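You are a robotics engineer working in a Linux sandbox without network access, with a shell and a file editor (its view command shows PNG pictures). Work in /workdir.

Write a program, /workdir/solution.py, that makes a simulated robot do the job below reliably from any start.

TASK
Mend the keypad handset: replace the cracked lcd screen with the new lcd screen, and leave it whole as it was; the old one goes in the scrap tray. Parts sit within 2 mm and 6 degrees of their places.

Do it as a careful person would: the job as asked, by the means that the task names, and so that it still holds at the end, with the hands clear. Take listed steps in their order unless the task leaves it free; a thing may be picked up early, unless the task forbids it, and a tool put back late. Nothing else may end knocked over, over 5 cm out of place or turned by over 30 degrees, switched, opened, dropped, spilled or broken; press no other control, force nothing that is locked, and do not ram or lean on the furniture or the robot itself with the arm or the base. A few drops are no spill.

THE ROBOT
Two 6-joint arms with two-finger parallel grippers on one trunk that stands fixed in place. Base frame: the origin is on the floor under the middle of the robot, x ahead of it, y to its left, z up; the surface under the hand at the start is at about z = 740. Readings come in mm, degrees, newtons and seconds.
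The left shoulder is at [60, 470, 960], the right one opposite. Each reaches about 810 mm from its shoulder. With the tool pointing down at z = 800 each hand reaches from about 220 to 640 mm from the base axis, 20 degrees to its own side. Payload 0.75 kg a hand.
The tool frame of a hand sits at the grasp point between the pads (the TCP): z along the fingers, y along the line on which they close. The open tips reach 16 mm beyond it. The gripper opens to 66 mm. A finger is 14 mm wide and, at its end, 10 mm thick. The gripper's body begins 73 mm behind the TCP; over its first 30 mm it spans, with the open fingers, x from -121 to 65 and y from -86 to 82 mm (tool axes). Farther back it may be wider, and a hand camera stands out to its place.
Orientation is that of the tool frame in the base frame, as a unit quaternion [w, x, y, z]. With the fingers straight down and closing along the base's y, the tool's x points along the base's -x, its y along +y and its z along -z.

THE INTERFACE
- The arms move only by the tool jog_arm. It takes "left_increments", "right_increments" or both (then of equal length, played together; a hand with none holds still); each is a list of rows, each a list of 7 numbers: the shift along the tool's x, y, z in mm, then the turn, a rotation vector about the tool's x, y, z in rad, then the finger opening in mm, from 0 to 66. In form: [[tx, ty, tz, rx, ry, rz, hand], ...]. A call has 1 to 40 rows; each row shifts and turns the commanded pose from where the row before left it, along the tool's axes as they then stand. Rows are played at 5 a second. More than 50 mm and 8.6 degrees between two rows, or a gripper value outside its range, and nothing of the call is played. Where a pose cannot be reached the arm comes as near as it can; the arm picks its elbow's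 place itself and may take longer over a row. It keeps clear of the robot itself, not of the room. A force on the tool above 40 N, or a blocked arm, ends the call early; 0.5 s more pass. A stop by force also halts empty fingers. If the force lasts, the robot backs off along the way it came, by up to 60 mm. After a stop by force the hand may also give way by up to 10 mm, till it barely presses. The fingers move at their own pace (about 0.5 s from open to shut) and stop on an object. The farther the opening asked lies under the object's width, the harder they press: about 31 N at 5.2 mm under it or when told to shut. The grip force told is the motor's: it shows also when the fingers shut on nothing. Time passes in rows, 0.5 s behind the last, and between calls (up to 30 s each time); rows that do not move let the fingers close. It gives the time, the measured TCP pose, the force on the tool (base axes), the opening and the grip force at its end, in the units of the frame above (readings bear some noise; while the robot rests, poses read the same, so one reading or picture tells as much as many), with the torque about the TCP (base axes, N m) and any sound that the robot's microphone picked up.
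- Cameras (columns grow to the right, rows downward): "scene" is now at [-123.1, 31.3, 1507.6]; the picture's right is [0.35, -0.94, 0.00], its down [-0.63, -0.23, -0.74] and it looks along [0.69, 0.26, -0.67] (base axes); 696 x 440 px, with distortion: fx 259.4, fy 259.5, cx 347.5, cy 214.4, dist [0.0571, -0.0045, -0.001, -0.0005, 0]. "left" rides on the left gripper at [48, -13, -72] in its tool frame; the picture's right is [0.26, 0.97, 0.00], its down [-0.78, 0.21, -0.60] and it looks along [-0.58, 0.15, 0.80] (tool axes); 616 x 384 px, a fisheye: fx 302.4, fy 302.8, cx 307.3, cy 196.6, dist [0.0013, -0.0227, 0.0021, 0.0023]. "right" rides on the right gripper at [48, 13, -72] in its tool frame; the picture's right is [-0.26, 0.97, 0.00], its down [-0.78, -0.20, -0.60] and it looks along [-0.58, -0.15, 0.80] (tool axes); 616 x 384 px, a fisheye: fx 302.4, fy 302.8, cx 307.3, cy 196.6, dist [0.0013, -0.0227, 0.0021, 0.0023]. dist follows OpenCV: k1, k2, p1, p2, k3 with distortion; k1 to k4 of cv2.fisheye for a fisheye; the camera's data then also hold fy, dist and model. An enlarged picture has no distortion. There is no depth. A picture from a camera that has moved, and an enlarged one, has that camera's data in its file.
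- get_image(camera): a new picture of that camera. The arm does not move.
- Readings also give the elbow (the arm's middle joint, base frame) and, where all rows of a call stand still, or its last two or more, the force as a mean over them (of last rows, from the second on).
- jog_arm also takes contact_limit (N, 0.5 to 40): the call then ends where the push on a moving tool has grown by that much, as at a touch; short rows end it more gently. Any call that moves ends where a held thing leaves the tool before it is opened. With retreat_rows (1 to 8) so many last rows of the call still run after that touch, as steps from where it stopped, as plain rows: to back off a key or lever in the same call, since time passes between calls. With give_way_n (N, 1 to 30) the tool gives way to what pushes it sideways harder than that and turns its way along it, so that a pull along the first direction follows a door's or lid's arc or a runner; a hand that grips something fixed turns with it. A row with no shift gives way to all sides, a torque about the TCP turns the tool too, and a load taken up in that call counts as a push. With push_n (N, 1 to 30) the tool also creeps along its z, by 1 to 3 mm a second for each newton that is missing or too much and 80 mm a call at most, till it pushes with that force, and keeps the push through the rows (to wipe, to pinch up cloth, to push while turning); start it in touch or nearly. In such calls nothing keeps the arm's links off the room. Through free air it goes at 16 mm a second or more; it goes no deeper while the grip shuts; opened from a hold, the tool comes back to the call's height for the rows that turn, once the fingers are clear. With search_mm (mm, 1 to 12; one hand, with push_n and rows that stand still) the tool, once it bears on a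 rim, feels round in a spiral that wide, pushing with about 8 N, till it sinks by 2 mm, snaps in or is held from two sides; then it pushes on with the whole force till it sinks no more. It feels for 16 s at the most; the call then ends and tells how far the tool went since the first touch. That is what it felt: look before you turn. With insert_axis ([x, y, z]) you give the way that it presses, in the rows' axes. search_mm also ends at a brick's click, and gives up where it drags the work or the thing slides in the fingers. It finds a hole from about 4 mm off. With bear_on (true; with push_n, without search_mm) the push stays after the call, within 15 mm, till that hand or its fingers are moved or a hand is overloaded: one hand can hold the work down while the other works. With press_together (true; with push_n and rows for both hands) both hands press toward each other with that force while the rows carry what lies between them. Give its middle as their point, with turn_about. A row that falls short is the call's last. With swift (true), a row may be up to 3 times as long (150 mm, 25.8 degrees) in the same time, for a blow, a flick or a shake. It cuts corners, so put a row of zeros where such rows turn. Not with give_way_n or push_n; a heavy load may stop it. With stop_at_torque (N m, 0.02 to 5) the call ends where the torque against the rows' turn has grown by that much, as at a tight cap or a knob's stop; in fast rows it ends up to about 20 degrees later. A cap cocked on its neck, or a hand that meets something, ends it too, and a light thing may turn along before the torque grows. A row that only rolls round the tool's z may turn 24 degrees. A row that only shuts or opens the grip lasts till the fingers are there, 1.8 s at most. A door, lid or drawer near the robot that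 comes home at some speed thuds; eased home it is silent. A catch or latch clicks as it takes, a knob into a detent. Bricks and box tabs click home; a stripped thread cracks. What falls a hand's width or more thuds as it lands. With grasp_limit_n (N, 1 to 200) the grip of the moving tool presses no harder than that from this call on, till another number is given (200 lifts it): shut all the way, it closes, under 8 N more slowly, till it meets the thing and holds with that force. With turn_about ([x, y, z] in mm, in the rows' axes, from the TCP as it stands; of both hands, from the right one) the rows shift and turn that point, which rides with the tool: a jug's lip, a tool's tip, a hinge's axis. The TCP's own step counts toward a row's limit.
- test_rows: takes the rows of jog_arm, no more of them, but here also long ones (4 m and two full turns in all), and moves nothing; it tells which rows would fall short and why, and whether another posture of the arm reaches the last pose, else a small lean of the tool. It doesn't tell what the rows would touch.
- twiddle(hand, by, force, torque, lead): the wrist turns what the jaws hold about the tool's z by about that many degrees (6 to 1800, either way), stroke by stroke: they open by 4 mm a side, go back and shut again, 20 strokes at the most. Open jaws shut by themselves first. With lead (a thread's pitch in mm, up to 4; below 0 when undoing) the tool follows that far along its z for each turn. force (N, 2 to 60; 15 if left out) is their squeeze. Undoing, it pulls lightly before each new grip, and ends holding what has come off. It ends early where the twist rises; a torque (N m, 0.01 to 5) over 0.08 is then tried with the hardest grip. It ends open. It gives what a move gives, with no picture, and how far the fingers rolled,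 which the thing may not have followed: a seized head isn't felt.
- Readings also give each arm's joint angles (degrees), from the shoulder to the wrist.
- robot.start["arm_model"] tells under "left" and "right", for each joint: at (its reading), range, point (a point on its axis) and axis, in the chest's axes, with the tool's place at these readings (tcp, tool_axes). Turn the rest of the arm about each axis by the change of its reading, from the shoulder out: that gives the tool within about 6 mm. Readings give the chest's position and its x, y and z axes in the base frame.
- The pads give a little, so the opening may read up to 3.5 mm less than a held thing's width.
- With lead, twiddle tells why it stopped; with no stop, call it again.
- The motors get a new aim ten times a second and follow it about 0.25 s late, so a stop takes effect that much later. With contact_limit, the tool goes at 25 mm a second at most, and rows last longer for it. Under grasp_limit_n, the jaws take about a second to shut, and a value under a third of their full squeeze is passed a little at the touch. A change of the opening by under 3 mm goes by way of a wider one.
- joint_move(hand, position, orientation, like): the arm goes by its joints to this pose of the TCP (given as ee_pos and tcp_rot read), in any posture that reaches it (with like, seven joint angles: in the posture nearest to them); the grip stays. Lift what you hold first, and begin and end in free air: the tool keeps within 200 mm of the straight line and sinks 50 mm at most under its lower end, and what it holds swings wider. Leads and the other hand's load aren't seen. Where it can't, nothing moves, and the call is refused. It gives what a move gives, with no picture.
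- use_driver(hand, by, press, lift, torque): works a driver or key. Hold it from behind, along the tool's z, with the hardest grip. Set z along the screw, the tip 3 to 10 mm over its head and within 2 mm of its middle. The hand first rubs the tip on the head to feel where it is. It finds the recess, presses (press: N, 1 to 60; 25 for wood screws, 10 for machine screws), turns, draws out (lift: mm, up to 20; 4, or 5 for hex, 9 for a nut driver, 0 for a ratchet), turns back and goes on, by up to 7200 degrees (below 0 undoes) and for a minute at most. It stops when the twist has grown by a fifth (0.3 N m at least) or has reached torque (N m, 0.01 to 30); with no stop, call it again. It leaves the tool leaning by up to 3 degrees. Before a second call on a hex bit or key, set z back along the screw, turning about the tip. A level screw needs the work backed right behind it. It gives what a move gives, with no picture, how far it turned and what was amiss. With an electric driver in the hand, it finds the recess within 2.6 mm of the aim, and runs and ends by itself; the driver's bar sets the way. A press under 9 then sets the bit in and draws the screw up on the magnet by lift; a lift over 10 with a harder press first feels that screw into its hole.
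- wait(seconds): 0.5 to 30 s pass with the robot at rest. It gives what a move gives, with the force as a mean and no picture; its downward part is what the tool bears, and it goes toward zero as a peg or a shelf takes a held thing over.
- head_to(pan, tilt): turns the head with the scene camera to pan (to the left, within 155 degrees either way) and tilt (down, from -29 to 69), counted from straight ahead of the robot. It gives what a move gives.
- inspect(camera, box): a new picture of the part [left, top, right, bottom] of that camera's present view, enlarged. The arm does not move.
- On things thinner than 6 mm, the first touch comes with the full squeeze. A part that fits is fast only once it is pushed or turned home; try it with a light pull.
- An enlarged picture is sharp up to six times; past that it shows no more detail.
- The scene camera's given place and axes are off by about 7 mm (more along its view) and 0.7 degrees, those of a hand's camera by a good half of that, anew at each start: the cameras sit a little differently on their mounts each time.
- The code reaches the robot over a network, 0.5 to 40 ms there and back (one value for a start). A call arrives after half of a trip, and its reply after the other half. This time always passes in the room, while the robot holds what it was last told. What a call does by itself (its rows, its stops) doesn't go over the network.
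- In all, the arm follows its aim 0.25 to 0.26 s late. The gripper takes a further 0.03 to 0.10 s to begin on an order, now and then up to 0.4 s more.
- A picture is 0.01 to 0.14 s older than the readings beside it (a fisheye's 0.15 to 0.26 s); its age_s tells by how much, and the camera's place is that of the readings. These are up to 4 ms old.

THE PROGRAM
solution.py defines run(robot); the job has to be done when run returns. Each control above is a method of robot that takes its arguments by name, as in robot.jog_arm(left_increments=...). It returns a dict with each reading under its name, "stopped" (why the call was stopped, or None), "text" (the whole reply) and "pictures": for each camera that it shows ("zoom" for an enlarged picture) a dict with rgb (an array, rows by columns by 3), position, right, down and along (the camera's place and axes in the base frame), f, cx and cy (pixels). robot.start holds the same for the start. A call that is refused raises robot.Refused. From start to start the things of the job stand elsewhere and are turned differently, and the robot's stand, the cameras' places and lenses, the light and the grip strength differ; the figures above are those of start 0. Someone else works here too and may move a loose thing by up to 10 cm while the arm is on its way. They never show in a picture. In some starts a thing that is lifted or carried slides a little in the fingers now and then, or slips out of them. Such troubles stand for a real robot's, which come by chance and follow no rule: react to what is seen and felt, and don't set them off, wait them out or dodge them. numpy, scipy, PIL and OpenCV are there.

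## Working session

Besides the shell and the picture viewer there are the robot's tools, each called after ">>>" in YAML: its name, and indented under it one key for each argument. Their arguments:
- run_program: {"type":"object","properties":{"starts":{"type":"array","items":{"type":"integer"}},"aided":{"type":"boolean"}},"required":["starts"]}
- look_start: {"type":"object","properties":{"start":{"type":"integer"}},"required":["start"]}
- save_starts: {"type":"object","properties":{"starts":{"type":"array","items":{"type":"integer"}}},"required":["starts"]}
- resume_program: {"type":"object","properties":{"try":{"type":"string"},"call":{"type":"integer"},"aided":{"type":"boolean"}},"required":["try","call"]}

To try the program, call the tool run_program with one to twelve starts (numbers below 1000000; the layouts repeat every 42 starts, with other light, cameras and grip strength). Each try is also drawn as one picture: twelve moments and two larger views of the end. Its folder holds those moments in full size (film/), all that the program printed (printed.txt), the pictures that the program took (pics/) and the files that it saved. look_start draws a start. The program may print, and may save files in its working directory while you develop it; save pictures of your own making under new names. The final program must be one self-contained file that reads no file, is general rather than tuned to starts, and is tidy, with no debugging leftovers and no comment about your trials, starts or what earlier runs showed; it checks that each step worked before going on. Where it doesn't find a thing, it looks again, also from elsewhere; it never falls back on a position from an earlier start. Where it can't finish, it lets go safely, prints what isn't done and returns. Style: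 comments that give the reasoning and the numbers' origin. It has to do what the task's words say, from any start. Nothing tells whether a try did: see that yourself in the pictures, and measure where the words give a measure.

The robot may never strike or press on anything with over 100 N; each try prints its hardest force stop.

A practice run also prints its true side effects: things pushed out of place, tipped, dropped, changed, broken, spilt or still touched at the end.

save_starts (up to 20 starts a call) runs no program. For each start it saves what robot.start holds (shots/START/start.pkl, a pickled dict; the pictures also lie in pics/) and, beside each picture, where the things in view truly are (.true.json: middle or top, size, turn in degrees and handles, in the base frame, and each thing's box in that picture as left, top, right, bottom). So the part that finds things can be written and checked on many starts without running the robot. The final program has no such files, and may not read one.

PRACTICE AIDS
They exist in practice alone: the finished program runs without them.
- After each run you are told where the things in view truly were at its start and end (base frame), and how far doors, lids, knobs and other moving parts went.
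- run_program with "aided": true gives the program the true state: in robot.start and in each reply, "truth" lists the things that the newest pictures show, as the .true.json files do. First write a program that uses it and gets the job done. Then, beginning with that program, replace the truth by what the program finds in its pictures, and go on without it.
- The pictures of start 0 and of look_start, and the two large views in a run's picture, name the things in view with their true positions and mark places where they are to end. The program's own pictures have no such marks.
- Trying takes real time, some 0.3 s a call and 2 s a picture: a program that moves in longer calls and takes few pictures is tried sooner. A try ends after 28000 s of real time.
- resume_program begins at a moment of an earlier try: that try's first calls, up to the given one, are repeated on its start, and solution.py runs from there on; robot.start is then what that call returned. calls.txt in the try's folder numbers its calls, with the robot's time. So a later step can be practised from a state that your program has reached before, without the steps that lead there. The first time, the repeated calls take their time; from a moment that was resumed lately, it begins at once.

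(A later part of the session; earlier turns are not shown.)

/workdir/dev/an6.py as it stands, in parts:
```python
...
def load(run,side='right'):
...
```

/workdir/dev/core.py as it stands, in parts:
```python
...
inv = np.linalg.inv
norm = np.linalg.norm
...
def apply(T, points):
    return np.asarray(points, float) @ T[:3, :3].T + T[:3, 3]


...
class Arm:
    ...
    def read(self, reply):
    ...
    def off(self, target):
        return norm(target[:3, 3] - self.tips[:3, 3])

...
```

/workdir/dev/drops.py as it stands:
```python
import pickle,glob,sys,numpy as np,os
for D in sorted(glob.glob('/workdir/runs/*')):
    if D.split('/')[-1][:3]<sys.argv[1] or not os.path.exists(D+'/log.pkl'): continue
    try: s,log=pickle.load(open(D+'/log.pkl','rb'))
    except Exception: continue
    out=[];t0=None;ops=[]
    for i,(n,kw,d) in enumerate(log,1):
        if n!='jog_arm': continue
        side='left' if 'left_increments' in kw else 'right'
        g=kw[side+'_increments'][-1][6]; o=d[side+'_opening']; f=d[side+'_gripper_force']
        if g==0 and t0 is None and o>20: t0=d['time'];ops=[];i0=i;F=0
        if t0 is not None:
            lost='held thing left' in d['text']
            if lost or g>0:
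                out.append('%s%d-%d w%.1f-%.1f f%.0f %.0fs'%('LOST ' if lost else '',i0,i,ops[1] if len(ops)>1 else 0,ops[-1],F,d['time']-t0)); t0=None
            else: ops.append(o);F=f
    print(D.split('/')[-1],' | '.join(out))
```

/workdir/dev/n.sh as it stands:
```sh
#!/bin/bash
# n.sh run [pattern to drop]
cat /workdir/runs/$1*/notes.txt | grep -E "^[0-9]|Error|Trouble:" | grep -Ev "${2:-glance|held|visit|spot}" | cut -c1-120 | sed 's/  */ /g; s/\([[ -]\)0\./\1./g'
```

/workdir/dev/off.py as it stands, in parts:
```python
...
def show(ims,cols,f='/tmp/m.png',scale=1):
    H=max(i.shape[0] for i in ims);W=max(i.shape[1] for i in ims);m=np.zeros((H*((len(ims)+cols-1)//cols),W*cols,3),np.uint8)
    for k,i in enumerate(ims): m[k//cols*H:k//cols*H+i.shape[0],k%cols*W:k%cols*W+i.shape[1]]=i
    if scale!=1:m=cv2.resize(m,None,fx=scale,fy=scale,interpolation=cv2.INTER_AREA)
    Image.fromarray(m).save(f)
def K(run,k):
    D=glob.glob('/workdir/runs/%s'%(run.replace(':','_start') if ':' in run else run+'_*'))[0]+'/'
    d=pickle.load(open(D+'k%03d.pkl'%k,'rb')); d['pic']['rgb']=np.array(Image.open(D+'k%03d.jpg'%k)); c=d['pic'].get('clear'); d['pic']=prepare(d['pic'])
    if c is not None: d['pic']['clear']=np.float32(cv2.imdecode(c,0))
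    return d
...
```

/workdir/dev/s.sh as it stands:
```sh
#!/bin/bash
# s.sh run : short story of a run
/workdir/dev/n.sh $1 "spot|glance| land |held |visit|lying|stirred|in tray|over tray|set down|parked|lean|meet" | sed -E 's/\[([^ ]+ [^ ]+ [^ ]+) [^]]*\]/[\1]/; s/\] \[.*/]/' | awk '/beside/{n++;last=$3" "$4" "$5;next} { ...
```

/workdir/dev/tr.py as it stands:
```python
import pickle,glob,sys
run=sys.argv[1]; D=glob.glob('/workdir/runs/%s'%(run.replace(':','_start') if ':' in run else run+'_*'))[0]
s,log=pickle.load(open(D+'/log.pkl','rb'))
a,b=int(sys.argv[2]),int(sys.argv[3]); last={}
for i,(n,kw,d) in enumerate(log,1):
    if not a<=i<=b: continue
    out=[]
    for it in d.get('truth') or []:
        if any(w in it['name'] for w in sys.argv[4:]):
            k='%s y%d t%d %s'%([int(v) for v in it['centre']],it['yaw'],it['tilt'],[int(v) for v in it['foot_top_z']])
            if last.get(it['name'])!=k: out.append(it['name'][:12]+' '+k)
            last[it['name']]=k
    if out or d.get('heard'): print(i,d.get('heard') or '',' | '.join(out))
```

View /tmp/m.png

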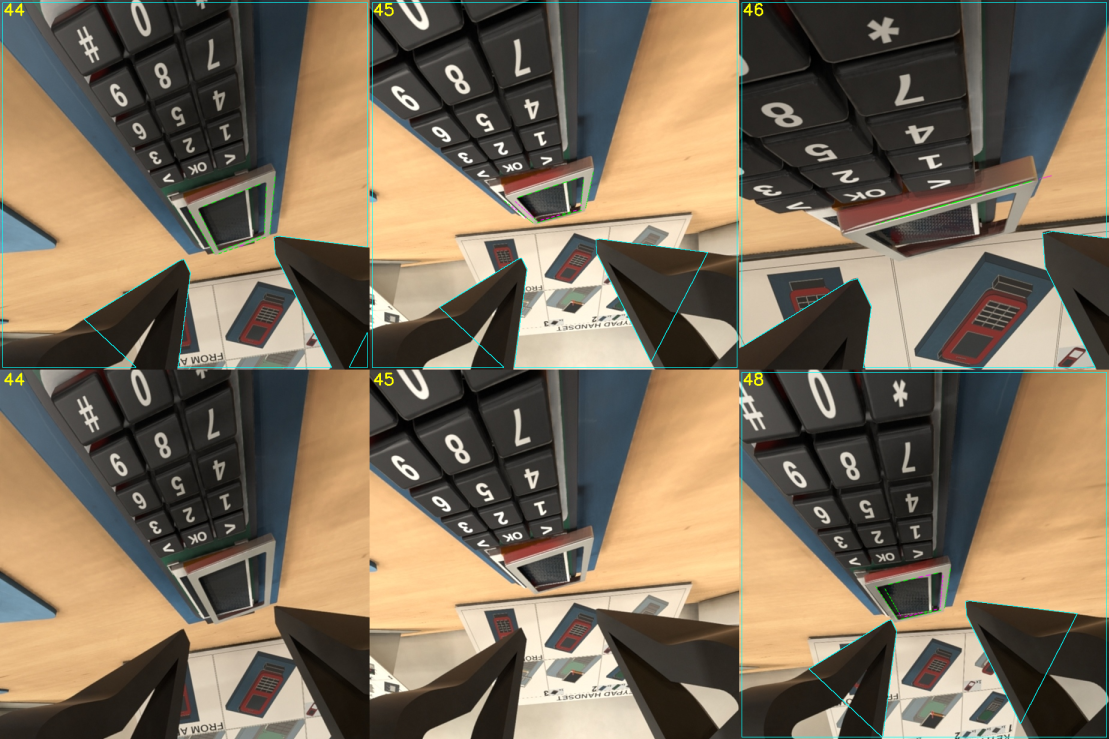

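>>> run_program:
  starts: [3,4,6,7,9,10,11,12]
  aided: true

```text
start 3: the program ran to its end; ended at 329 s after 180 calls; force stops 5, the hardest at 40 N; side effects: kp holder is still touched; picture: runs/030_start3/film.png
truly, at the start (base frame, mm): new lcd screen middle [408.0, -206.0, 755.0], turned -91.0 degrees; keypad phone middle [465.0, -100.0, 767.0], turned -90.0 degrees; keypad middle [437.0, -100.0, 774.0], turned -90.0 degrees; screen bezel middle [489.0, -100.0, 773.0], turned -90.0 degrees; phone front middle [465.0, -100.0, 772.0], turned -90.0 degrees; cracked lcd screen middle [489.0, -100.0, 772.0], turned -90.0 degrees; scrap top [402.0, 105.0, 744.0], turned -87.0 degrees; spare screen board middle [451.0, -235.0, 750.0], turned -91.0 degrees; scrap tray middle [402.0, 105.0, 751.0], turned -87.0 degrees; phone holder middle [465.0, -100.0, 753.0], turned -90.0 degrees; replacement screen middle [405.0, -583.0, 754.0], turned -90.0 degrees; pressure plate middle [565.0, -583.0, 757.0], turned -90.0 degrees; keypad phone leaflet middle [789.0, -232.0, 873.0], turned -106.0 degrees; purple phone middle [405.0, -675.0, 757.0], turned -90.0 degrees; phone board middle [485.0, -675.0, 746.0], turned -90.0 degrees; foam pad middle [565.0, -675.0, 755.0], turned -90.0 degrees
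truly, at the end (base frame, mm): new lcd screen middle [408.0, -206.0, 755.0], turned -91.0 degrees; keypad phone middle [465.0, -100.0, 767.0], turned -90.0 degrees; keypad middle [437.0, -100.0, 774.0], turned -90.0 degrees; screen bezel middle [491.0, -209.0, 747.0], turned -91.0 degrees; phone front middle [452.0, -270.0, 757.0], turned -91.0 degrees; cracked lcd screen middle [461.0, -35.0, 742.0], turned -88.0 degrees; scrap top [402.0, 105.0, 744.0], turned -87.0 degrees; phone holder middle [465.0, -100.0, 753.0], turned -90.0 degrees; scrap tray middle [402.0, 105.0, 751.0], turned -87.0 degrees; spare screen board middle [451.0, -235.0, 750.0], turned -91.0 degrees; folded blue t-shirt middle [505.0, 496.0, 769.0], turned -89.0 degrees; folded blue t-shirt middle [511.0, 488.0, 749.0], turned -91.0 degrees; keypad phone leaflet middle [789.0, -232.0, 873.0], turned -106.0 degrees
ow 11 (right hand): the force on the tool passed its limit at 40 N (the readings are from after the stop); the commanded pose is now the measured one

calls 180 downs 0 stirs 0 lands 25 ['77   TROUBLE the right arm was stopped: stopped in row 6 (right hand): the held thing left', '94   TROUBLE the right arm was stopped: stopped in row 11 (right hand): the force on the t', '115   TROUBLE the right arm was stopped: stopped in row 11 (right hand): the force on the ', '136   TROUBLE the right arm was stopped: stopped in row 11 (right hand): the force on the ', '159   TROUBLE the right arm was stopped: stopped in row 10 (right hand): the force on the ', '180   TROUBLE the right arm was stopped: stopped in row 11 (right hand): the force on the ']

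start 4: the program ran to its end; ended at 441 s after 229 calls; force stops 0; side effects: none; picture: runs/030_start4/film.png
truly, at the start (base frame, mm): new lcd screen middle [346.0, -142.0, 755.0], turned -118.0 degrees; keypad phone middle [365.0, 0.0, 767.0], turned -90.0 degrees; keypad middle [337.0, 0.0, 774.0], turned -90.0 degrees; phone front middle [365.0, 0.0, 772.0], turned -90.0 degrees; cracked lcd screen middle [389.0, 0.0, 772.0], turned -90.0 degrees; scrap top [390.0, 197.0, 744.0], turned -117.0 degrees; spare screen board middle [372.0, -187.0, 750.0], turned -118.0 degrees; scrap tray middle [390.0, 197.0, 751.0], turned -117.0 degrees; phone holder middle [365.0, 0.0, 753.0], turned -90.0 degrees; replacement screen middle [305.0, -483.0, 754.0], turned -90.0 degrees; pressure plate middle [465.0, -483.0, 757.0], turned -90.0 degrees; keypad phone leaflet middle [701.0, 13.0, 873.0], turned -108.0 degrees
truly, at the end (base frame, mm): new lcd screen middle [389.0, 0.0, 772.0], turned -90.0 degrees; keypad phone middle [365.0, 0.0, 767.0], turned -90.0 degrees; keypad middle [337.0, 0.0, 774.0], turned -90.0 degrees; screen bezel middle [389.0, 0.0, 773.0], turned -90.0 degrees; phone front middle [365.0, 0.0, 772.0], turned -90.0 degrees; cracked lcd screen middle [393.0, 195.0, 746.0], turned -135.0 degrees; scrap top [390.0, 197.0, 744.0], turned -117.0 degrees; replacement screen middle [305.0, -483.0, 754.0], turned -90.0 degrees; spare screen board middle [372.0, -187.0, 750.0], turned -118.0 degrees; scrap tray middle [390.0, 197.0, 751.0], turned -117.0 degrees; pressure plate middle [465.0, -483.0, 757.0], turned -90.0 degrees; purple phone middle [305.0, -575.0, 757.0], turned -90.0 degrees; folded blue t-shirt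 middle [405.0, 596.0, 769.0], turned -89.0 degrees; phone board middle [385.0, -575.0, 746.0], turned -90.0 degrees; folded blue t-shirt middle [411.0, 588.0, 749.0], turned -91.0 degrees; foam pad middle [465.0, -575.0, 755.0], turned -90.0 degrees
calls 229 downs 4 stirs 4 lands 22 []

start 6: the program ran to its end; ended at 567 s after 300 calls; force stops 0; side effects: none; picture: runs/030_start6/film.png
truly, at the start (base frame, mm): new lcd screen middle [321.0, -147.0, 755.0], turned -76.0 degrees; keypad middle [337.0, 0.0, 774.0], turned -90.0 degrees; phone front middle [365.0, 0.0, 772.0], turned -90.0 degrees; cracked lcd screen middle [389.0, 0.0, 772.0], turned -90.0 degrees; scrap top [323.0, 161.0, 744.0], turned -68.0 degrees; spare screen board middle [371.0, -163.0, 750.0], turned -76.0 degrees; phone holder middle [365.0, 0.0, 753.0], turned -90.0 degrees; keypad phone leaflet middle [635.0, -46.0, 873.0], turned -86.0 degrees; scrap tray middle [323.0, 161.0, 751.0], turned -68.0 degrees; replacement screen middle [305.0, -483.0, 754.0], turned -90.0 degrees
truly, at the end (base frame, mm): new lcd screen middle [389.0, 0.0, 772.0], turned -90.0 degrees; keypad phone middle [365.0, 0.0, 767.0], turned -90.0 degrees; keypad middle [337.0, 0.0, 774.0], turned -90.0 degrees; screen bezel middle [389.0, 0.0, 773.0], turned -90.0 degrees; phone front middle [365.0, 0.0, 772.0], turned -90.0 degrees; cracked lcd screen middle [321.0, 160.0, 746.0], turned -139.0 degrees; scrap top [323.0, 161.0, 744.0], turned -68.0 degrees; replacement screen middle [305.0, -483.0, 754.0], turned -90.0 degrees; scrap tray middle [323.0, 161.0, 751.0], turned -68.0 degrees; spare screen board middle [371.0, -163.0, 750.0], turned -76.0 degrees; pressure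 plate middle [465.0, -483.0, 757.0], turned -90.0 degrees; purple phone middle [305.0, -575.0, 757.0], turned -90.0 degrees; phone board middle [385.0, -575.0, 746.0], turned -90.0 degrees; folded blue t-shirt middle [405.0, 596.0, 769.0], turned -89.0 degrees; folded blue t-shirt middle [411.0, 588.0, 749.0], turned -91.0 degrees; foam pad middle [465.0, -575.0, 755.0], turned -90.0 degrees
calls 300 downs 3 stirs 3 lands 19 ['42   TROUBLE the right arm was stopped: stopped in row 9 (right hand): the held thing left', '88   TROUBLE the right arm was stopped: stopped in row 10 (right hand): the held thing lef', "192   TROUBLE the hand's camera does not find the scrap tray"]

start 7: the program ran to its end; ended at 247 s after 124 calls; force stops 0; side effects: none; picture: runs/030_start7/film.png
truly, at the start (base frame, mm): new lcd screen middle [393.0, -171.0, 755.0], turned -79.0 degrees; keypad phone middle [415.0, 0.0, 767.0], turned -90.0 degrees; keypad middle [387.0, 0.0, 774.0], turned -90.0 degrees; phone front middle [415.0, 0.0, 772.0], turned -90.0 degrees; cracked lcd screen middle [439.0, 0.0, 772.0], turned -90.0 degrees; scrap top [361.0, 173.0, 744.0], turned -92.0 degrees; scrap tray middle [361.0, 173.0, 751.0], turned -92.0 degrees; phone holder middle [415.0, 0.0, 753.0], turned -90.0 degrees; spare screen board middle [442.0, -190.0, 750.0], turned -79.0 degrees; keypad phone leaflet middle [727.0, 110.0, 873.0], turned -74.0 degrees; replacement screen middle [355.0, -483.0, 754.0], turned -90.0 degrees
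truly, at the end (base frame, mm): new lcd screen middle [445.0, -16.0, 773.0], turned -134.0 degrees; keypad phone middle [415.0, 0.0, 767.0], turned -90.0 degrees; keypad middle [387.0, 0.0, 774.0], turned -90.0 degrees; screen bezel middle [478.0, -154.0, 747.0], turned -79.0 degrees; phone front middle [451.0, -225.0, 757.0], turned -79.0 degrees; cracked lcd screen middle [359.0, 175.0, 746.0], turned -134.0 degrees; scrap top [361.0, 173.0, 744.0], turned -92.0 degrees; phone holder middle [415.0, 0.0, 753.0], turned -90.0 degrees; scrap tray middle [361.0, 173.0, 751.0], turned -92.0 degrees; spare screen board middle [442.0, -190.0, 750.0], turned -79.0 degrees; keypad phone leaflet middle [727.0, 110.0, 873.0], turned -74.0 degrees; folded blue t-shirt middle [455.0, 596.0, 769.0], turned -89.0 degrees; folded blue t-shirt middle [461.0, 588.0, 749.0], turned -91.0 degrees
run_path>.Trouble: the right arm was stopped: stopped in row 4 (right hand): the held thing left the tool; the commanded pose is now the measured one

calls 124 downs 0 stirs 0 lands 11 ['123   TROUBLE the new screen has slid in the fingers']

start 9: the program ran to its end; ended at 68 s after 38 calls; force stops 0; side effects: none; picture: runs/030_start9/film.png
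truly, at the start (base frame, mm): new lcd screen middle [322.0, -175.0, 755.0], turned -81.0 degrees; keypad phone middle [365.0, 0.0, 767.0], turned -90.0 degrees; keypad middle [337.0, 0.0, 774.0], turned -90.0 degrees; phone front middle [365.0, 0.0, 772.0], turned -90.0 degrees; cracked lcd screen middle [389.0, 0.0, 772.0], turned -90.0 degrees; scrap top [316.0, 139.0, 744.0], turned -112.0 degrees; spare screen board middle [370.0, -196.0, 750.0], turned -81.0 degrees; scrap tray middle [316.0, 139.0, 751.0], turned -112.0 degrees; phone holder middle [365.0, 0.0, 753.0], turned -90.0 degrees; keypad phone leaflet middle [636.0, -29.0, 873.0], turned -105.0 degrees; replacement screen middle [305.0, -483.0, 754.0], turned -90.0 degrees; pressure plate middle [465.0, -483.0, 757.0], turned -90.0 degrees
truly, at the end (base frame, mm): new lcd screen middle [322.0, -175.0, 755.0], turned -81.0 degrees; keypad phone middle [365.0, 0.0, 767.0], turned -90.0 degrees; keypad middle [337.0, 0.0, 774.0], turned -90.0 degrees; screen bezel middle [389.0, 0.0, 773.0], turned -90.0 degrees; phone front middle [365.0, 0.0, 772.0], turned -90.0 degrees; cracked lcd screen middle [389.0, 0.0, 772.0], turned -90.0 degrees; scrap top [316.0, 139.0, 744.0], turned -112.0 degrees; replacement screen middle [305.0, -483.0, 754.0], turned -90.0 degrees; spare screen board middle [370.0, -196.0, 750.0], turned -81.0 degrees; scrap tray middle [316.0, 139.0, 751.0], turned -112.0 degrees; pressure plate middle [465.0, -483.0, 757.0], turned -90.0 degrees; purple phone middle [305.0, -575.0, 757.0], turned -90.0 degrees; phone board middle [385.0, -575.0, 746.0], turned -90.0 degrees; folded blue t-shirt middle [405.0, 596.0, 769.0], turned -89.0 degrees; folded blue t-shirt middle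 [411.0, 588.0, 749.0], turned -91.0 degrees; foam pad middle [465.0, -575.0, 755.0], turned -90.0 degrees
d's camera does not find its fingers and the {site.name}")
<run_path>.Trouble: the right hand's camera does not find its fingers and the phone holder

calls 38 downs 0 stirs 0 lands 0 []

start 10: the program ran to its end; ended at 595 s after 301 calls; force stops 0; side effects: none; picture: runs/030_start10/film.png
truly, at the start (base frame, mm): new lcd screen middle [333.0, -230.0, 755.0], turned -108.0 degrees; keypad phone middle [365.0, -100.0, 767.0], turned -90.0 degrees; keypad middle [337.0, -100.0, 774.0], turned -90.0 degrees; screen bezel middle [389.0, -100.0, 773.0], turned -90.0 degrees; phone front middle [365.0, -100.0, 772.0], turned -90.0 degrees; cracked lcd screen middle [389.0, -100.0, 772.0], turned -90.0 degrees; scrap top [382.0, 98.0, 744.0], turned -75.0 degrees; spare screen board middle [366.0, -270.0, 750.0], turned -108.0 degrees; scrap tray middle [382.0, 98.0, 751.0], turned -75.0 degrees; phone holder middle [365.0, -100.0, 753.0], turned -90.0 degrees; pressure plate middle [465.0, -583.0, 757.0], turned -90.0 degrees; replacement screen middle [305.0, -583.0, 754.0], turned -90.0 degrees; keypad phone leaflet middle [696.0, -87.0, 873.0], turned -95.0 degrees; foam pad middle [465.0, -675.0, 755.0], turned -90.0 degrees; phone board middle [385.0, -675.0, 746.0], turned -90.0 degrees; purple phone middle [305.0, -675.0, 757.0], turned -90.0 degrees
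truly, at the end (base frame, mm): new lcd screen middle [389.0, -100.0, 772.0], turned -90.0 degrees; keypad phone middle [365.0, -100.0, 767.0], turned -90.0 degrees; keypad middle [337.0, -100.0, 774.0], turned -90.0 degrees; screen bezel middle [389.0, -100.0, 772.0], turned -89.0 degrees; phone front middle [365.0, -100.0, 772.0], turned -90.0 degrees; cracked lcd screen middle [382.0, 97.0, 746.0], turned -29.0 degrees; scrap top [382.0, 98.0, 744.0], turned -75.0 degrees; spare screen board middle [366.0, -270.0, 750.0], turned -108.0 degrees; folded blue t-shirt middle [405.0, 496.0, 769.0], turned -89.0 degrees; folded blue t-shirt middle [411.0, 488.0, 749.0], turned -91.0 degrees; phone holder middle [365.0, -100.0, 753.0], turned -90.0 degrees; replacement screen middle [305.0, -583.0, 754.0], turned -90.0 degrees; scrap tray middle [382.0, 98.0, 751.0], turned -75.0 degrees; pressure plate middle [465.0, -583.0, 757.0], turned -90.0 degrees; purple phone middle [305.0, -675.0, 757.0], turned -90.0 degrees; phone board middle [385.0, -675.0, 746.0], turned -90.0 degrees
calls 301 downs 7 stirs 30 lands 27 ['162   TROUBLE the new screen has slid in the fingers']

start 11: the program ran to its end; ended at 1024 s after 527 calls; force stops 0; side effects: none; picture: runs/030_start11/film.png
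truly, at the start (base frame, mm): new lcd screen middle [497.0, -239.0, 755.0], turned -62.0 degrees; keypad phone middle [465.0, -50.0, 767.0], turned -90.0 degrees; keypad middle [437.0, -50.0, 774.0], turned -90.0 degrees; phone front middle [465.0, -50.0, 772.0], turned -90.0 degrees; cracked lcd screen middle [489.0, -50.0, 772.0], turned -90.0 degrees; scrap top [500.0, 115.0, 744.0], turned -102.0 degrees; scrap tray middle [500.0, 115.0, 751.0], turned -102.0 degrees; phone holder middle [465.0, -50.0, 753.0], turned -90.0 degrees; spare screen board middle [549.0, -243.0, 750.0], turned -62.0 degrees; replacement screen middle [405.0, -533.0, 754.0], turned -90.0 degrees
truly, at the end (base frame, mm): new lcd screen middle [489.0, -50.0, 772.0], turned -90.0 degrees; keypad phone middle [465.0, -50.0, 767.0], turned -90.0 degrees; keypad middle [437.0, -50.0, 774.0], turned -90.0 degrees; screen bezel middle [489.0, -50.0, 773.0], turned -90.0 degrees; phone front middle [465.0, -50.0, 772.0], turned -90.0 degrees; cracked lcd screen middle [497.0, 110.0, 746.0], turned -38.0 degrees; scrap top [500.0, 115.0, 744.0], turned -102.0 degrees; replacement screen middle [405.0, -533.0, 754.0], turned -90.0 degrees; spare screen board middle [549.0, -243.0, 750.0], turned -62.0 degrees; folded blue t-shirt middle [505.0, 546.0, 769.0], turned -89.0 degrees; folded blue t-shirt middle [511.0, 538.0, 749.0], turned -91.0 degrees; scrap tray middle [500.0, 115.0, 751.0], turned -102.0 degrees; purple phone middle [405.0, -625.0, 757.0], turned -90.0 degrees; phone holder middle [465.0, -50.0, 753.0], turned -90.0 degrees; pressure plate middle [565.0, -533.0, 757.0], turned -90.0 degrees; phone board middle [485.0, -625.0, 746.0], turned -90.0 degrees
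calls 527 downs 23 stirs 45 lands 56 ['201   TROUBLE the bezel has slid in the fingers', '243   TROUBLE the bezel has slid in the fingers', '316   TROUBLE the bezel has slid in the fingers', '371   TROUBLE the bezel has slid in the fingers', '446   TROUBLE the bezel has slid in the fingers']

start 12: the program ran to its end; ended at 378 s after 194 calls; force stops 0; side effects: none; picture: runs/030_start12/film.png
truly, at the start (base frame, mm): new lcd screen middle [362.0, -279.0, 755.0], turned -73.0 degrees; keypad phone middle [415.0, -100.0, 767.0], turned -90.0 degrees; keypad middle [387.0, -100.0, 774.0], turned -90.0 degrees; phone front middle [415.0, -100.0, 772.0], turned -90.0 degrees; cracked lcd screen middle [439.0, -100.0, 772.0], turned -90.0 degrees; scrap top [435.0, 80.0, 744.0], turned -65.0 degrees; scrap tray middle [435.0, 80.0, 751.0], turned -65.0 degrees; spare screen board middle [412.0, -293.0, 750.0], turned -73.0 degrees; phone holder middle [415.0, -100.0, 753.0], turned -90.0 degrees; keypad phone leaflet middle [710.0, -25.0, 873.0], turned -104.0 degrees; replacement screen middle [355.0, -583.0, 754.0], turned -90.0 degrees; pressure plate middle [515.0, -583.0, 757.0], turned -90.0 degrees
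truly, at the end (base frame, mm): new lcd screen middle [439.0, -100.0, 772.0], turned -90.0 degrees; keypad phone middle [415.0, -100.0, 767.0], turned -90.0 degrees; keypad middle [387.0, -100.0, 774.0], turned -90.0 degrees; screen bezel middle [439.0, -100.0, 773.0], turned -90.0 degrees; phone front middle [415.0, -100.0, 772.0], turned -90.0 degrees; cracked lcd screen middle [436.0, 83.0, 746.0], turned -30.0 degrees; scrap top [435.0, 80.0, 744.0], turned -65.0 degrees; spare screen board middle [412.0, -293.0, 750.0], turned -73.0 degrees; folded blue t-shirt middle [455.0, 496.0, 769.0], turned -89.0 degrees; folded blue t-shirt middle [461.0, 488.0, 749.0], turned -91.0 degrees; replacement screen middle [355.0, -583.0, 754.0], turned -90.0 degrees; phone holder middle [415.0, -100.0, 753.0], turned -90.0 degrees; scrap tray middle [435.0, 80.0, 751.0], turned -65.0 degrees; pressure plate middle [515.0, -583.0, 757.0], turned -90.0 degrees; purple phone middle [355.0, -675.0, 757.0], turned -90.0 degrees; phone board middle [435.0, -675.0, 746.0], turned -90.0 degrees
calls 194 downs 3 stirs 4 lands 19 []
```

```bash
cd /workdir; python3 dev/drops.py 030; for s in 3 6 7; do echo == $s; dev/s.sh 030_start$s 420; done; python3 dev/tr.py 030:6 36 90 front bezel | cut -c1-110 | head -40
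```

```text
030_start10 28-38 w49.2-49.2 f32 20s | 53-63 w39.8-39.8 f32 19s | 80-91 w34.5-34.5 f32 23s | 112-171 w34.9-34.7 f32 129s | 187-202 w34.8-34.8 f32 30s | 217-264 w39.9-39.8 f32 98s | 280-295 w49.5-49.5 f32 31s
030_start11 30-40 w49.1-49.1 f32 20s | 54-65 w39.7-39.7 f33 22s | 81-93 w34.9-34.9 f31 25s | 106-128 w34.7-34.7 f32 44s | 144-211 w40.0-40.0 f32 133s | 227-253 w39.7-39.8 f31 53s | 265-327 w39.9-40.0 f30 124s | 341-382 w39.7-39.7 f32 83s | 402-456 w39.6-39.6 f32 112s | 475-490 w40.0-40.0 f32 30s | 504-521 w49.4-49.4 f32 36s
030_start12 30-40 w49.2-49.2 f25 19s | 54-64 w40.1-40.1 f26 19s | 77-89 w35.3-35.3 f25 25s | 108-124 w34.9-34.9 f25 33s | 138-156 w40.0-40.0 f26 38s | 173-188 w49.5-49.5 f25 31s
030_start3 26-36 w49.2-49.2 f31 19s | 49-59 w39.9-39.9 f32 19s | LOST 72-77 w34.8-34.8 f32 10s
030_start4 26-36 w49.6-49.6 f23 19s | 51-62 w40.2-40.2 f22 22s | 97-109 w35.1-35.1 f23 24s | 135-158 w34.9-34.9 f22 47s | 170-187 w39.7-39.7 f22 36s | 208-223 w49.6-49.6 f22 32s
030_start6 LOST 38-42 w49.4-49.4 f32 8s | 56-68 w49.3-49.3 f33 24s | LOST 86-88 w39.5-39.5 f32 4s | 102-112 w39.6-39.6 f31 19s | 135-148 w34.8-34.8 f31 24s | 209-226 w34.8-34.8 f32 37s | 243-258 w40.0-40.0 f32 32s | 276-294 w49.3-49.3 f32 40s
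030_start7 28-38 w49.1-49.1 f31 20s | 53-63 w39.7-39.7 f31 19s | 84-95 w34.5-34.5 f31 24s | LOST 112-124 w34.8-34.7 f30 28s
030_start9 
== 3

16 park front: 1x[-.92 .11 .13] gripped [.27 .40 -.20] 49.2 pop
39 park bezel: 1x[.38 .05 .35] gripped [.56 .46 .21] 39.9 pop
62 scrap cracked: 1x[-.05 .03 -.31] gripped [.98 .36 .29] 34.8
80 scrap cracked: 1x[2.63 3.50 15.42] >> stopped in row 11 (right hand): the force on the tool passed its limit at 40 N (the readings are from after t TROUBLE the right arm was stopped: stopped in row 11 (right hand): the force on the tool passed its limit at 40 N (
97 scrap cracked: 2x[4.09 3.97 15.12] >> stopped in row 11 (right hand): the force on the tool passed its limit at 40 N (the readings are from after TROUBLE the right arm was stopped: stopped in row 11 (right hand): the force on the tool passed its limit at 40 N
118 scrap cracked: 2x[3.15 3.58 15.51] >> stopped in row 11 (right hand): the force on the tool passed its limit at 40 N (the readings are from after TROUBLE the right arm was stopped: stopped in row 11 (right hand): the force on the tool passed its limit at 40 N
139 scrap cracked: 3x[2.69 4.52 15.26] >> stopped in row 10 (right hand): the force on the tool passed its limit at 40 N (the readings are from after TROUBLE the right arm was stopped: stopped in row 10 (right hand): the force on the tool passed its limit at 40 N
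162 scrap cracked: 2x[2.91 4.38 15.02] >> stopped in row 11 (right hand): the force on the tool passed its limit at 40 N (the readings are from after TROUBLE the right arm was stopped: stopped in row 11 (right hand): the force on the tool passed its limit at 40 N the right arm was stopped: stopped in row 11 (right hand): the force on the tool passed its limit at
== 6

16 park front: 7x[.26 -.21 .54] gripped [.43 .28 .01] 49.4 pop
45 park front: 1x[.23 .24 .42] gripped [.10 .10 -.39] 49.3
71 park bezel: 3x[.50 -.17 .17] gripped [1.50 .51 -.80] 39.5 pop
91 park bezel: 1x[-.30 -.31 -.43] gripped [.31 .68 -.29] 39.6
115 scrap cracked: 2x[-.94 .05 -.23] gripped [1.18 -.08 -.01] 34.8 TROUBLE the hand's camera does not find the scrap tray
195 scrap cracked:
197 seat new: 1x[-.59 -.19 -.33] gripped [1.38 .46 .19] 34.8 down [-.39 -.27 -.12] at [-.35 -.18 .39]
229 seat bezel: 3x[-.66 -.11 .57] gripped [.75 -.03 .09] 40.0 down [.11 .07 -.66] at [.26 -.02 1.70] snap at [-.07 .04 -.09]
261 seat front: 4x[.13 .04 -.17] gripped [1.14 .36 .09] 49.3 down [.42 -.37 .75] at [.09 -.37 2.76] at [.20 .24 1.34] snap at [.01 -.01 .00]
== 7

16 park front: 2x[-.24 .08 .29] gripped [.79 .46 -1.10] 49.1 pop
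41 park bezel: 2x[.17 -.01 .01] gripped [1.00 .30 .10] 39.7 pop
66 scrap cracked: 1x[.34 -.25 -.37] gripped [1.15 .01 -.19] 34.5
99 seat new: 1x[.12 -.02 -.48] gripped [1.43 .60 .50] 34.8 TROUBLE the new screen has slid in the fingers the new screen has slid in the fingers
36  screen bezel [389, 0, 773] y-90 t0 [770, 775] | phone front [365, 0, 772] y-90 t0 [768, 776]
38  phone front [365, 0, 772] y-90 t0 [768, 777]
40 pop phone front [365, 0, 781] y-90 t0 [776, 785]
41  phone front [365, 0, 793] y-90 t0 [789, 797]
42  phone front [369, -111, 756] y-91 t14 [745, 766]
56  phone front [370, -111, 756] y-92 t14 [745, 766]
57  phone front [369, -111, 756] y-92 t15 [745, 766]
58  phone front [369, -112, 765] y-92 t15 [755, 776]
59  phone front [369, -111, 777] y-92 t15 [766, 787]
60  phone front [369, -111, 802] y-92 t15 [791, 812]
61  phone front [383, -195, 805] y-76 t1 [800, 810]
62  phone front [379, -199, 793] y-76 t2 [788, 798]
64  phone front [382, -195, 784] y-75 t1 [779, 788]
65  phone front [381, -197, 772] y-76 t1 [767, 777]
66  phone front [380, -195, 758] y-76 t1 [754, 763]
68  phone front [381, -195, 757] y-76 t0 [753, 761]
88 pop screen bezel [389, 0, 774] y-90 t0 [771, 776]
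```

```bash
cd /workdir; for s in 10 11; do echo == $s; dev/s.sh 030_start$s 1100 | tail -n +5 | head -5 | sed 's/down \[[^]]*\]/D/g'; done; grep -E "^(11[2-9]|12[0-4]) " runs/030_start7/notes.txt | cut -c1-110; python3 dev/tr.py 030:7 112 124 new;  grep -E "meet|spot" runs/030_start9/notes.txt | cut -c1-110 | head -5
```

```text
== 10
95 seat new: 5x[-.89 .52 -.12] gripped [2.39 -.67 .08] 34.9 D at [-.08 -.40 1.51] at [-.07 -.35 1.44] at [-.06 -.31 1.45] at [-.07 -.27 1.43] at [-.20 -.46 1.47] at [-.19 -.42 1.45] at [-.18 -.40 1.50] at [-.21 -.36 1.45] D at [-.14 .60 1.45] at [-.02 .56 1.51] at [.05 .55 1.61] at [.20 .49 1.77] at [.30 .59 1.90] at [.21 .39 1.93] at [-.08 -.01 2.06] at [-.04 -.00 2.17] TROUBLE the new screen has slid in the fingers
164 park new:
174 seat new: 3x[-1.39 -.22 .04] gripped [.60 .32 -.18] 34.8 D at [-.12 .48 1.17] at [-.32 .25 .14]
205 seat bezel: 2x[.18 .37 .26] gripped [2.28 1.14 -.20] 39.9 D at [.38 .10 2.31] at [.21 .30 .71] at [.39 .37 -.22] at [.34 .35 -.34] at [.37 .34 -.40] at [.36 .33 -.45] D at [-1.11 -.75 3.02] at [.32 -.09 .84] at [.52 .33 -.14] at [.46 .33 -.30] at [.47 .32 -.32] at [.47 .30 -.38] D at [-.21 -.38 2.52] at [.26 .22 .35] snap at [.04 .06 -.24] pop
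267 seat front: 3x[.08 -.27 -.02] gripped [.91 .95 -.30] 49.5 D at [.51 -.33 2.20] snap at [.33 .04 -.17]
== 11
97 seat new: 1x[-.40 -.19 -.39] gripped [2.02 .65 .81] 34.7 D at [1.28 .43 1.47] at [2.67 .14 1.37] D at [.35 .49 1.07] at [.14 .43 -.10]
131 seat bezel: 3x[-.07 -.32 -.37] gripped [1.89 -.02 .42] 40.0 D at [-.10 .55 3.47] at [1.12 1.55 2.90] at [1.37 1.49 2.84] at [1.57 1.81 2.79] D at [-.17 .88 3.55] at [2.45 1.59 2.77] D at [-.35 .44 3.49] at [.68 1.33 2.91] at [1.77 1.74 2.80] D at [-.14 .58 3.52] at [1.59 1.80 2.86] D at [.15 .53 3.46] at [1.68 1.13 3.13] at [1.63 .59 2.88] at [2.18 1.58 2.46] D at [.08 1.34 3.32] at [1.46 1.04 3.17] at [1.75 -.32 2.60] TROUBLE the bezel has slid in the fingers
203 park bezel:
214 seat bezel: 3x[-.27 .43 -.32] gripped [2.22 .32 .92] 39.7 D at [-.06 .37 3.68] at [1.22 .92 3.40] at [1.85 1.30 2.45] TROUBLE the bezel has slid in the fingers
245 park bezel:
113   gripped [1.43 0.60 0.50 0.24 -0.16 0.24] 34.8
118 k26 held new screen 60/71+0 [0.57 0.10 0.52 -1.52 -0.03 0.06]
118 k26 visit phone holder 51/52+118 [413.87 4.09 771.59 0.05 -0.18 -2.38]
120   land [-0.78 -0.51 1.17 0.13 -0.24 -0.10]
121   land [-0.05 -0.72 1.08 0.11 -0.29 -0.04]
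122   land [-0.32 -0.12 -0.01 0.14 -0.09 -0.08]
123 k27 held new screen 59/71+0 [-0.49 0.12 -3.11 1.72 1.58 0.24]
123 k27 glance phone holder 50/56+125 [413.71 3.98 771.95 0.07 0.37 -2.58]
123   TROUBLE the new screen has slid in the fingers
124      >> stopped in row 4 (right hand): the held thing left the tool; the commanded pose is now the measure
112  new lcd scre [393, -171, 755] y-80 t1 [753, 758]
113  new lcd scre [394, -171, 756] y-79 t1 [753, 758]
114  new lcd scre [394, -171, 767] y-80 t1 [765, 770]
115  new lcd scre [395, -170, 779] y-80 t1 [777, 782]
116  new lcd scre [394, -170, 795] y-80 t1 [793, 798]
117  new lcd scre [442, -2, 793] y-86 t2 [790, 796]
119  new lcd scre [441, -1, 777] y-90 t0 [774, 779]
120  new lcd scre [438, 0, 774] y-90 t2 [771, 777]
121  new lcd scre [439, -1, 774] y-90 t2 [771, 777]
122  new lcd scre [439, 0, 773] y-90 t2 [770, 776]
124  new lcd scre [445, -16, 773] y-134 t3 [770, 776]
6 k1 spot phone holder 144/150+0 [380.82 -1.04 770.20 0.03 -0.14 -0.31]
6 k1 spot spare screen board 49/62+0 [383.95 -197.16 750.28 -0.10 -0.49 8.37]
6 k1 spot scrap tray 21/38+0 [327.99 137.32 744.00 0.01 -0.02 -21.95]
12 k2 meet phone holder 130/145+0 [366.64 1.71 764.88 0.64 -0.18 1.78]
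17 k3 spot phone holder 145/150+0 [380.39 -0.74 770.38 0.07 -0.12 -0.25]
```

```bash
cd /workdir; cat > dev/an9.py <<'E'
import pickle,glob,numpy as np
np.set_printoptions(linewidth=200,precision=2,suppress=True)
for s in (4,10,11,12,6):
    st=[x for x in pickle.load(open('/workdir/runs/030_start%d/st.pkl'%s,'rb')) if x[1]=='right' and x[4][0][2,3]<800]
    D=[];T=[]
    for c,side,q,qc,(P,J),w,sag in st:
        tcp=P[:3,3]-P[:3,:3]@[3.7,0,15]
        M=w[3:]*1000+np.cross(tcp-P[:3,3],w[:3])
        tau=(J[:3].T@w[:3]*57.3+J[3:].T@M)/1000
        D.append(q-qc);T.append(tau)
    D=np.array(D);T=np.array(T)
    out=[]
    for j in range(6):
        A=np.c_[D[:,j],np.ones(len(D))];k=np.linalg.lstsq(A,T[:,j],rcond=None)[0]
        out.append('K%.3f b%.2f r%.2f/%.2f'%(k[0],k[1]/k[0],np.std(A@k-T[:,j])/abs(k[0]),D[:,j].std()))
    print(s,' | '.join(out))
print(st[-1][4][1]); print(st[-1][2])
s,log=pickle.load(open('/workdir/runs/030_start4/log.pkl','rb')); print(s['arm_model']['right']['range'],s['arm_model']['left']['range'])
E
python3 dev/an9.py; grep -E "^(11[7-9]|12[0-9]|13[0-2]) .* (at|down|stirred|held)" runs/030_start10/notes.txt | cut -c1-100
```

```text
4 K0.226 b0.14 r1.47/0.20 | K0.306 b0.21 r3.69/0.51 | K2.986 b-0.33 r0.53/0.40 | K-0.138 b-0.97 r0.91/0.19 | K-0.597 b-1.18 r2.22/0.29 | K0.053 b0.74 r0.81/0.28
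10 K0.583 b-0.06 r0.46/0.17 | K2.542 b-0.69 r0.58/0.54 | K3.212 b-0.47 r0.45/0.42 | K-0.087 b-0.88 r1.46/0.18 | K-0.432 b-1.28 r2.16/0.25 | K0.104 b0.36 r0.48/0.26
11 K-0.025 b0.24 r19.30/0.22 | K0.769 b-0.71 r1.65/0.55 | K3.383 b-0.25 r0.52/0.37 | K-0.006 b-14.42 r27.65/0.25 | K1.475 b0.46 r0.94/0.31 | K0.037 b0.68 r1.48/0.32
12 K0.797 b0.01 r0.37/0.26 | K0.630 b0.18 r1.35/0.49 | K3.105 b-0.46 r0.43/0.35 | K-0.091 b-0.40 r1.47/0.25 | K-0.449 b-2.01 r2.59/0.22 | K0.073 b0.22 r0.74/0.32
6 K0.265 b0.02 r1.22/0.19 | K0.137 b2.09 r9.15/0.50 | K3.353 b-0.50 r0.53/0.40 | K-0.060 b-1.47 r2.36/0.18 | K-0.272 b-3.01 r5.42/0.26 | K0.073 b0.17 r0.68/0.24
[[-8.19 -1.61 -2.89 -3.   -1.79 -0.  ]
 [ 5.37 -2.66 -4.78  1.67 -3.29  0.06]
 [ 0.   -9.79 -5.06 -0.33 -0.15 -0.  ]
 [ 0.   -0.86 -0.86  0.48 -0.87  0.12]
 [ 0.    0.52  0.52  0.8   0.48 -0.01]
 [ 1.    0.    0.   -0.36 -0.11 -0.99]]
[58.83 51.1  59.73 -6.78 66.24 59.99]
[[-175.0, 175.0], [-104.0, 70.0], [0.0, 0.0], [2.0, 178.0], [-175.0, 175.0], [-105.0, 126.0], [-175.0, 175.0]] [[-175.0, 175.0], [-104.0, 70.0], [0.0, 0.0], [2.0, 178.0], [-175.0, 175.0], [-105.0, 126.0], [-175.0, 175.0]]
118 k30 held new screen 68/71+0 [1.98 0.63 0.76 3.26 -0.20 0.30]
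123 k31 held new screen 67/71+0 [-0.05 0.01 0.02 -0.01 0.04 -0.05]
124   down [0.08 -0.66 1.12 -0.22 -0.16 -0.08] [-6.70 -7.30 3.10]
125 k32 held new screen 67/71+0 [-0.01 -0.01 0.01 0.01 0.02 0.01]
125   at [-0.08 -0.40 1.51 -0.17 -0.12 -0.02]
126   stirred [0.10 -1.30 7.00]
127 k33 held new screen 68/71+0 [-0.03 0.02 -0.02 -0.00 0.01 0.01]
127   at [-0.07 -0.35 1.44 -0.16 -0.27 -0.07]
128   stirred [-4.00 -4.50 6.80]
129 k34 held new screen 68/71+0 [-0.00 -0.00 0.00 -0.01 0.00 -0.00]
129   at [-0.06 -0.31 1.45 -0.14 -0.31 -0.13]
130   stirred [-3.70 -5.40 6.30]
131 k35 held new screen 68/71+0 [0.02 -0.01 0.02 -0.01 -0.01 0.00]
131   at [-0.07 -0.27 1.43 -0.13 -0.35 -0.24]
132   stirred [-3.90 -3.90 7.30]
```

```bash
cd /workdir; cat > dev/slides.py <<'E'
import pickle,glob,sys,numpy as np,os
from scipy.spatial.transform import Rotation as R
np.set_printoptions(precision=0,suppress=True)
for D in sorted(glob.glob('/workdir/runs/*')):
    if D.split('/')[-1][:3]<sys.argv[1] or not os.path.exists(D+'/log.pkl'): continue
    s,log=pickle.load(open(D+'/log.pkl','rb')); out=[]; last=None; path=0; held=0; name=None
    for i,(n,kw,d) in enumerate(log,1):
        if n!='jog_arm': continue
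        side='left' if 'left_increments' in kw else 'right'
        if kw[side+'_increments'][-1][6]>0 or d[side+'_opening']<20:
            if 'held thing left' in d['text']: out.append('LOST %d (path %d)'%(i,path))
            last=None;name=None;continue
        p=np.array(d[side+'_ee_pos']);w,x,y,z=d[side+'_tcp_rot'];Rm=R.from_quat([x,y,z,w])
        its=[it for it in d.get('truth') or [] if any(k in it['name'] for k in('lcd','bezel','front'))]
        o=d[side+'_opening']; key='front' if o>45 else 'bezel' if o>37 else 'lcd'
        its=[it for it in its if key in it['name']]
        if not its: continue
        it=min(its,key=lambda t:np.linalg.norm(t['centre']-p)); rel=Rm.inv().apply(it['centre']-p)
        if last is not None:
            path+=np.linalg.norm(p-last[1])
            if np.linalg.norm(rel-last[0])>2.3: out.append('%d %s %s (path %d)'%(i,key,Rm.apply(rel-last[0]),path))
        last=(rel,p)
    print(D.split('/')[-1],'total %d'%path,' | '.join(out))
E
python3 dev/slides.py 027
```

```text
027_start0 total 1472 59 bezel [ 3. -0.  0.] (path 415) | 118 lcd [-3.  0. -0.] (path 945)
027_start16 total 1345 37 front [-2. -3. -0.] (path 243) | 82 bezel [-3. -2. -1.] (path 473) | 117 lcd [-3.  2. -1.] (path 750) | 148 lcd [2. 3. 1.] (path 1021) | 179 bezel [0. 3. 1.] (path 1254) | LOST 220 (path 1345)
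027_start8 total 1853 92 lcd [-2.  3. -2.] (path 678) | 96 lcd [ 1. -3.  3.] (path 875) | 100 lcd [-2.  4. -2.] (path 1048) | LOST 180 (path 1513)
028_start16 total 2874 34 front [-3. -3. -0.] (path 231) | 65 bezel [-2. -2. -2.] (path 454) | 101 lcd [-3.  0. -0.] (path 731) | LOST 129 (path 795) | 148 lcd [2. 3. 1.] (path 1007) | 173 bezel [2. 3. 1.] (path 1248) | 211 bezel [-2. -4. -1.] (path 1488) | 240 bezel [1. 3. 1.] (path 1762) | 264 bezel [-3. -3. -1.] (path 1979) | 294 bezel [1. 3. 1.] (path 2248) | 316 bezel [-2. -2. -1.] (path 2461) | LOST 318 (path 2461) | 342 bezel [-1. -2.  1.] (path 2561) | 379 bezel [1. 3. 0.] (path 2833)
028_start5 total 2096 93 lcd [-2. -2. -0.] (path 778) | 94 lcd [-3. -5. -1.] (path 971) | 98 lcd [8. 4. 1.] (path 1213)
029_start16 total 1264 33 front [-3. -3. -1.] (path 233) | 62 bezel [-2. -2. -0.] (path 454) | 111 lcd [-3.  1. -1.] (path 736) | 138 lcd [1. 3. 1.] (path 1003) | 168 bezel [ 1.  3. -0.] (path 1241) | LOST 175 (path 1264)
029_start5 total 1879 43 front [-0.  0. -3.] (path 297) | 107 lcd [-2. -3.  0.] (path 793) | 108 lcd [-4. -4. -1.] (path 987) | 112 lcd [8. 2. 2.] (path 1228) | 114 lcd [-2. -1. -1.] (path 1290) | 115 lcd [-4. -5. -3.] (path 1488) | 119 lcd [9. 3. 2.] (path 1730) | LOST 154 (path 1821) | LOST 211 (path 1879)
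030_start10 total 1925 85 lcd [2. 2. 4.] (path 727) | 161 lcd [ 1. -0. -2.] (path 999)
030_start11 total 4216 86 lcd [ 3. -4.  2.] (path 734) | 205 bezel [-0. -1.  2.] (path 1539) | 232 bezel [ 1. -1. -2.] (path 1810) | 320 bezel [-1. -2.  2.] (path 2562) | 450 bezel [-1. -1.  2.] (path 3600)
030_start12 total 1552 
030_start3 total 439 LOST 77 (path 439)
030_start4 total 1577 102 lcd [-4.  3. -1.] (path 762)
030_start6 total 1385 LOST 42 (path 20) | LOST 88 (path 204) | 140 lcd [  8. -10.   1.] (path 601)
030_start7 total 1036 31 front [-1. -1. -3.] (path 19) | 32 front [-2.  2.  0.] (path 247) | 89 lcd [ 2. -3. -0.] (path 738) | 120 lcd [-0.  0. -4.] (path 1034) | LOST 124 (path 1036)
030_start9 total 0 
```

```bash
cd /workdir; grep -E "^(21[1-9]|22[0-9]) " runs/029_start5/notes.txt | cut -c1-110 | head -12; grep -E "visit spare|lying (front|bezel)" runs/030_start12/notes.txt | cut -c1-60 | head -8;  grep -E "tray" runs/030_start6/notes.txt | cut -c1-100 | head -14
```

```text
211      >> stopped in row 6 (right hand): the held thing left the tool; the commanded pose is now the measure
211   TROUBLE the right arm was stopped: stopped in row 6 (right hand): the held thing left the tool; the comm
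214   ===== seat new screen
216 k58 lying new screen 26/57+0 [-14.20 -2.98 -34.15 -0.13 -1.00 -0.63]
221 k59 hunt new screen 38/61+0 [450.83 -108.19 749.69 0.58 -5.51 23.35]
223 k60 lying new screen 32/71+0 [89.15 -151.34 -20.13 1.27 -4.67 20.50]
228 k61 hunt new screen 41/61+0 [452.96 -108.95 749.73 6.26 0.71 -156.90]
229      >> right hand out of reach, approached as far as the arm can: row 19 (row 19: joint 5 at its end (1 i
229   TROUBLE the right arm was stopped: out of reach
35 k9 visit spare screen board 28/28+0 [414.13 -292.43 750.7
43 k10 lying front 68/88+0 [22.92 -224.32 -16.09 0.47 -0.26 
59 k14 visit spare screen board 17/17+0 [409.76 -290.80 750.
67 k15 lying bezel 67/67+0 [36.96 -152.28 -26.18 0.38 -0.43 
129 k32 lying bezel 67/67+0 [36.75 -153.20 -25.53 0.15 -0.44
132 k33 lying bezel 67/67+0 [36.56 -152.92 -25.53 0.17 -0.50
135 k34 lying bezel 62/67+0 [36.87 -153.08 -25.56 0.12 -0.64
137 k35 lying bezel 61/67+0 [36.90 -153.05 -25.28 0.04 -0.50
6 k1 spot scrap tray 27/38+0 [324.66 159.38 744.02 0.00 -0.05 21.83]
126   in tray [17.01 -165.01 22.02 0.00 -0.00 -19.24]
138   over tray 3 0 10
141 k36 visit scrap tray 16/26+0 [324.01 173.74 745.54 -0.05 0.17 22.67]
143 k37 visit scrap tray 19/24+0 [324.46 174.12 745.51 0.10 0.09 23.01]
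143   over tray 3 0 10
152 k38 visit scrap tray 14/34+0 [321.40 181.54 744.80 0.01 0.06 23.11]
157 k39 spot scrap tray 23/38+0 [317.94 159.38 745.54 -0.00 -0.04 21.85]
159 k40 visit scrap tray 12/32+0 [321.45 181.27 745.04 0.01 0.03 22.88]
164 k41 spot scrap tray 25/38+0 [317.91 159.40 745.56 -0.00 -0.04 21.83]
166 k42 visit scrap tray 12/32+0 [319.95 180.82 744.63 -0.06 0.03 26.26]
171 k43 spot scrap tray 24/38+0 [317.89 159.40 745.58 -0.00 -0.04 21.83]
173 k44 visit scrap tray 16/35+0 [324.61 173.98 745.56 -0.05 0.14 22.74]
178 k45 spot scrap tray 24/38+0 [317.87 159.39 745.60 -0.00 -0.04 21.83]
```

```bash
cd /workdir; cat > /tmp/v.py <<'E'
import sys; sys.argv=['']
exec(open('/workdir/dev/off.py').read())
ims=[K('029:5',58)['pic']['rgb'],K('029:5',59)['pic']['rgb'],K('030:12',9)['pic']['rgb'],K('030:12',14)['pic']['rgb'],K('030:6',38)['pic']['rgb']]
p=sorted(glob.glob('/workdir/runs/030_start9/pics/*.png')); print([x.split('/')[-1] for x in p][:8])
ims.append(np.array(Image.open([x for x in p if 'zoom' in x][2]).convert('RGB')))
ims=[cv2.resize(i,(420,int(420*i.shape[0]/i.shape[1]))) for i in ims]
show(ims,3)
E
python3 /tmp/v.py
```

```text
['000_left.png', '000_right.png', '000_scene.png', '007_zoom.png', '010_zoom.png', '012_zoom.png', '015_zoom.png', '021_zoom.png']
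```

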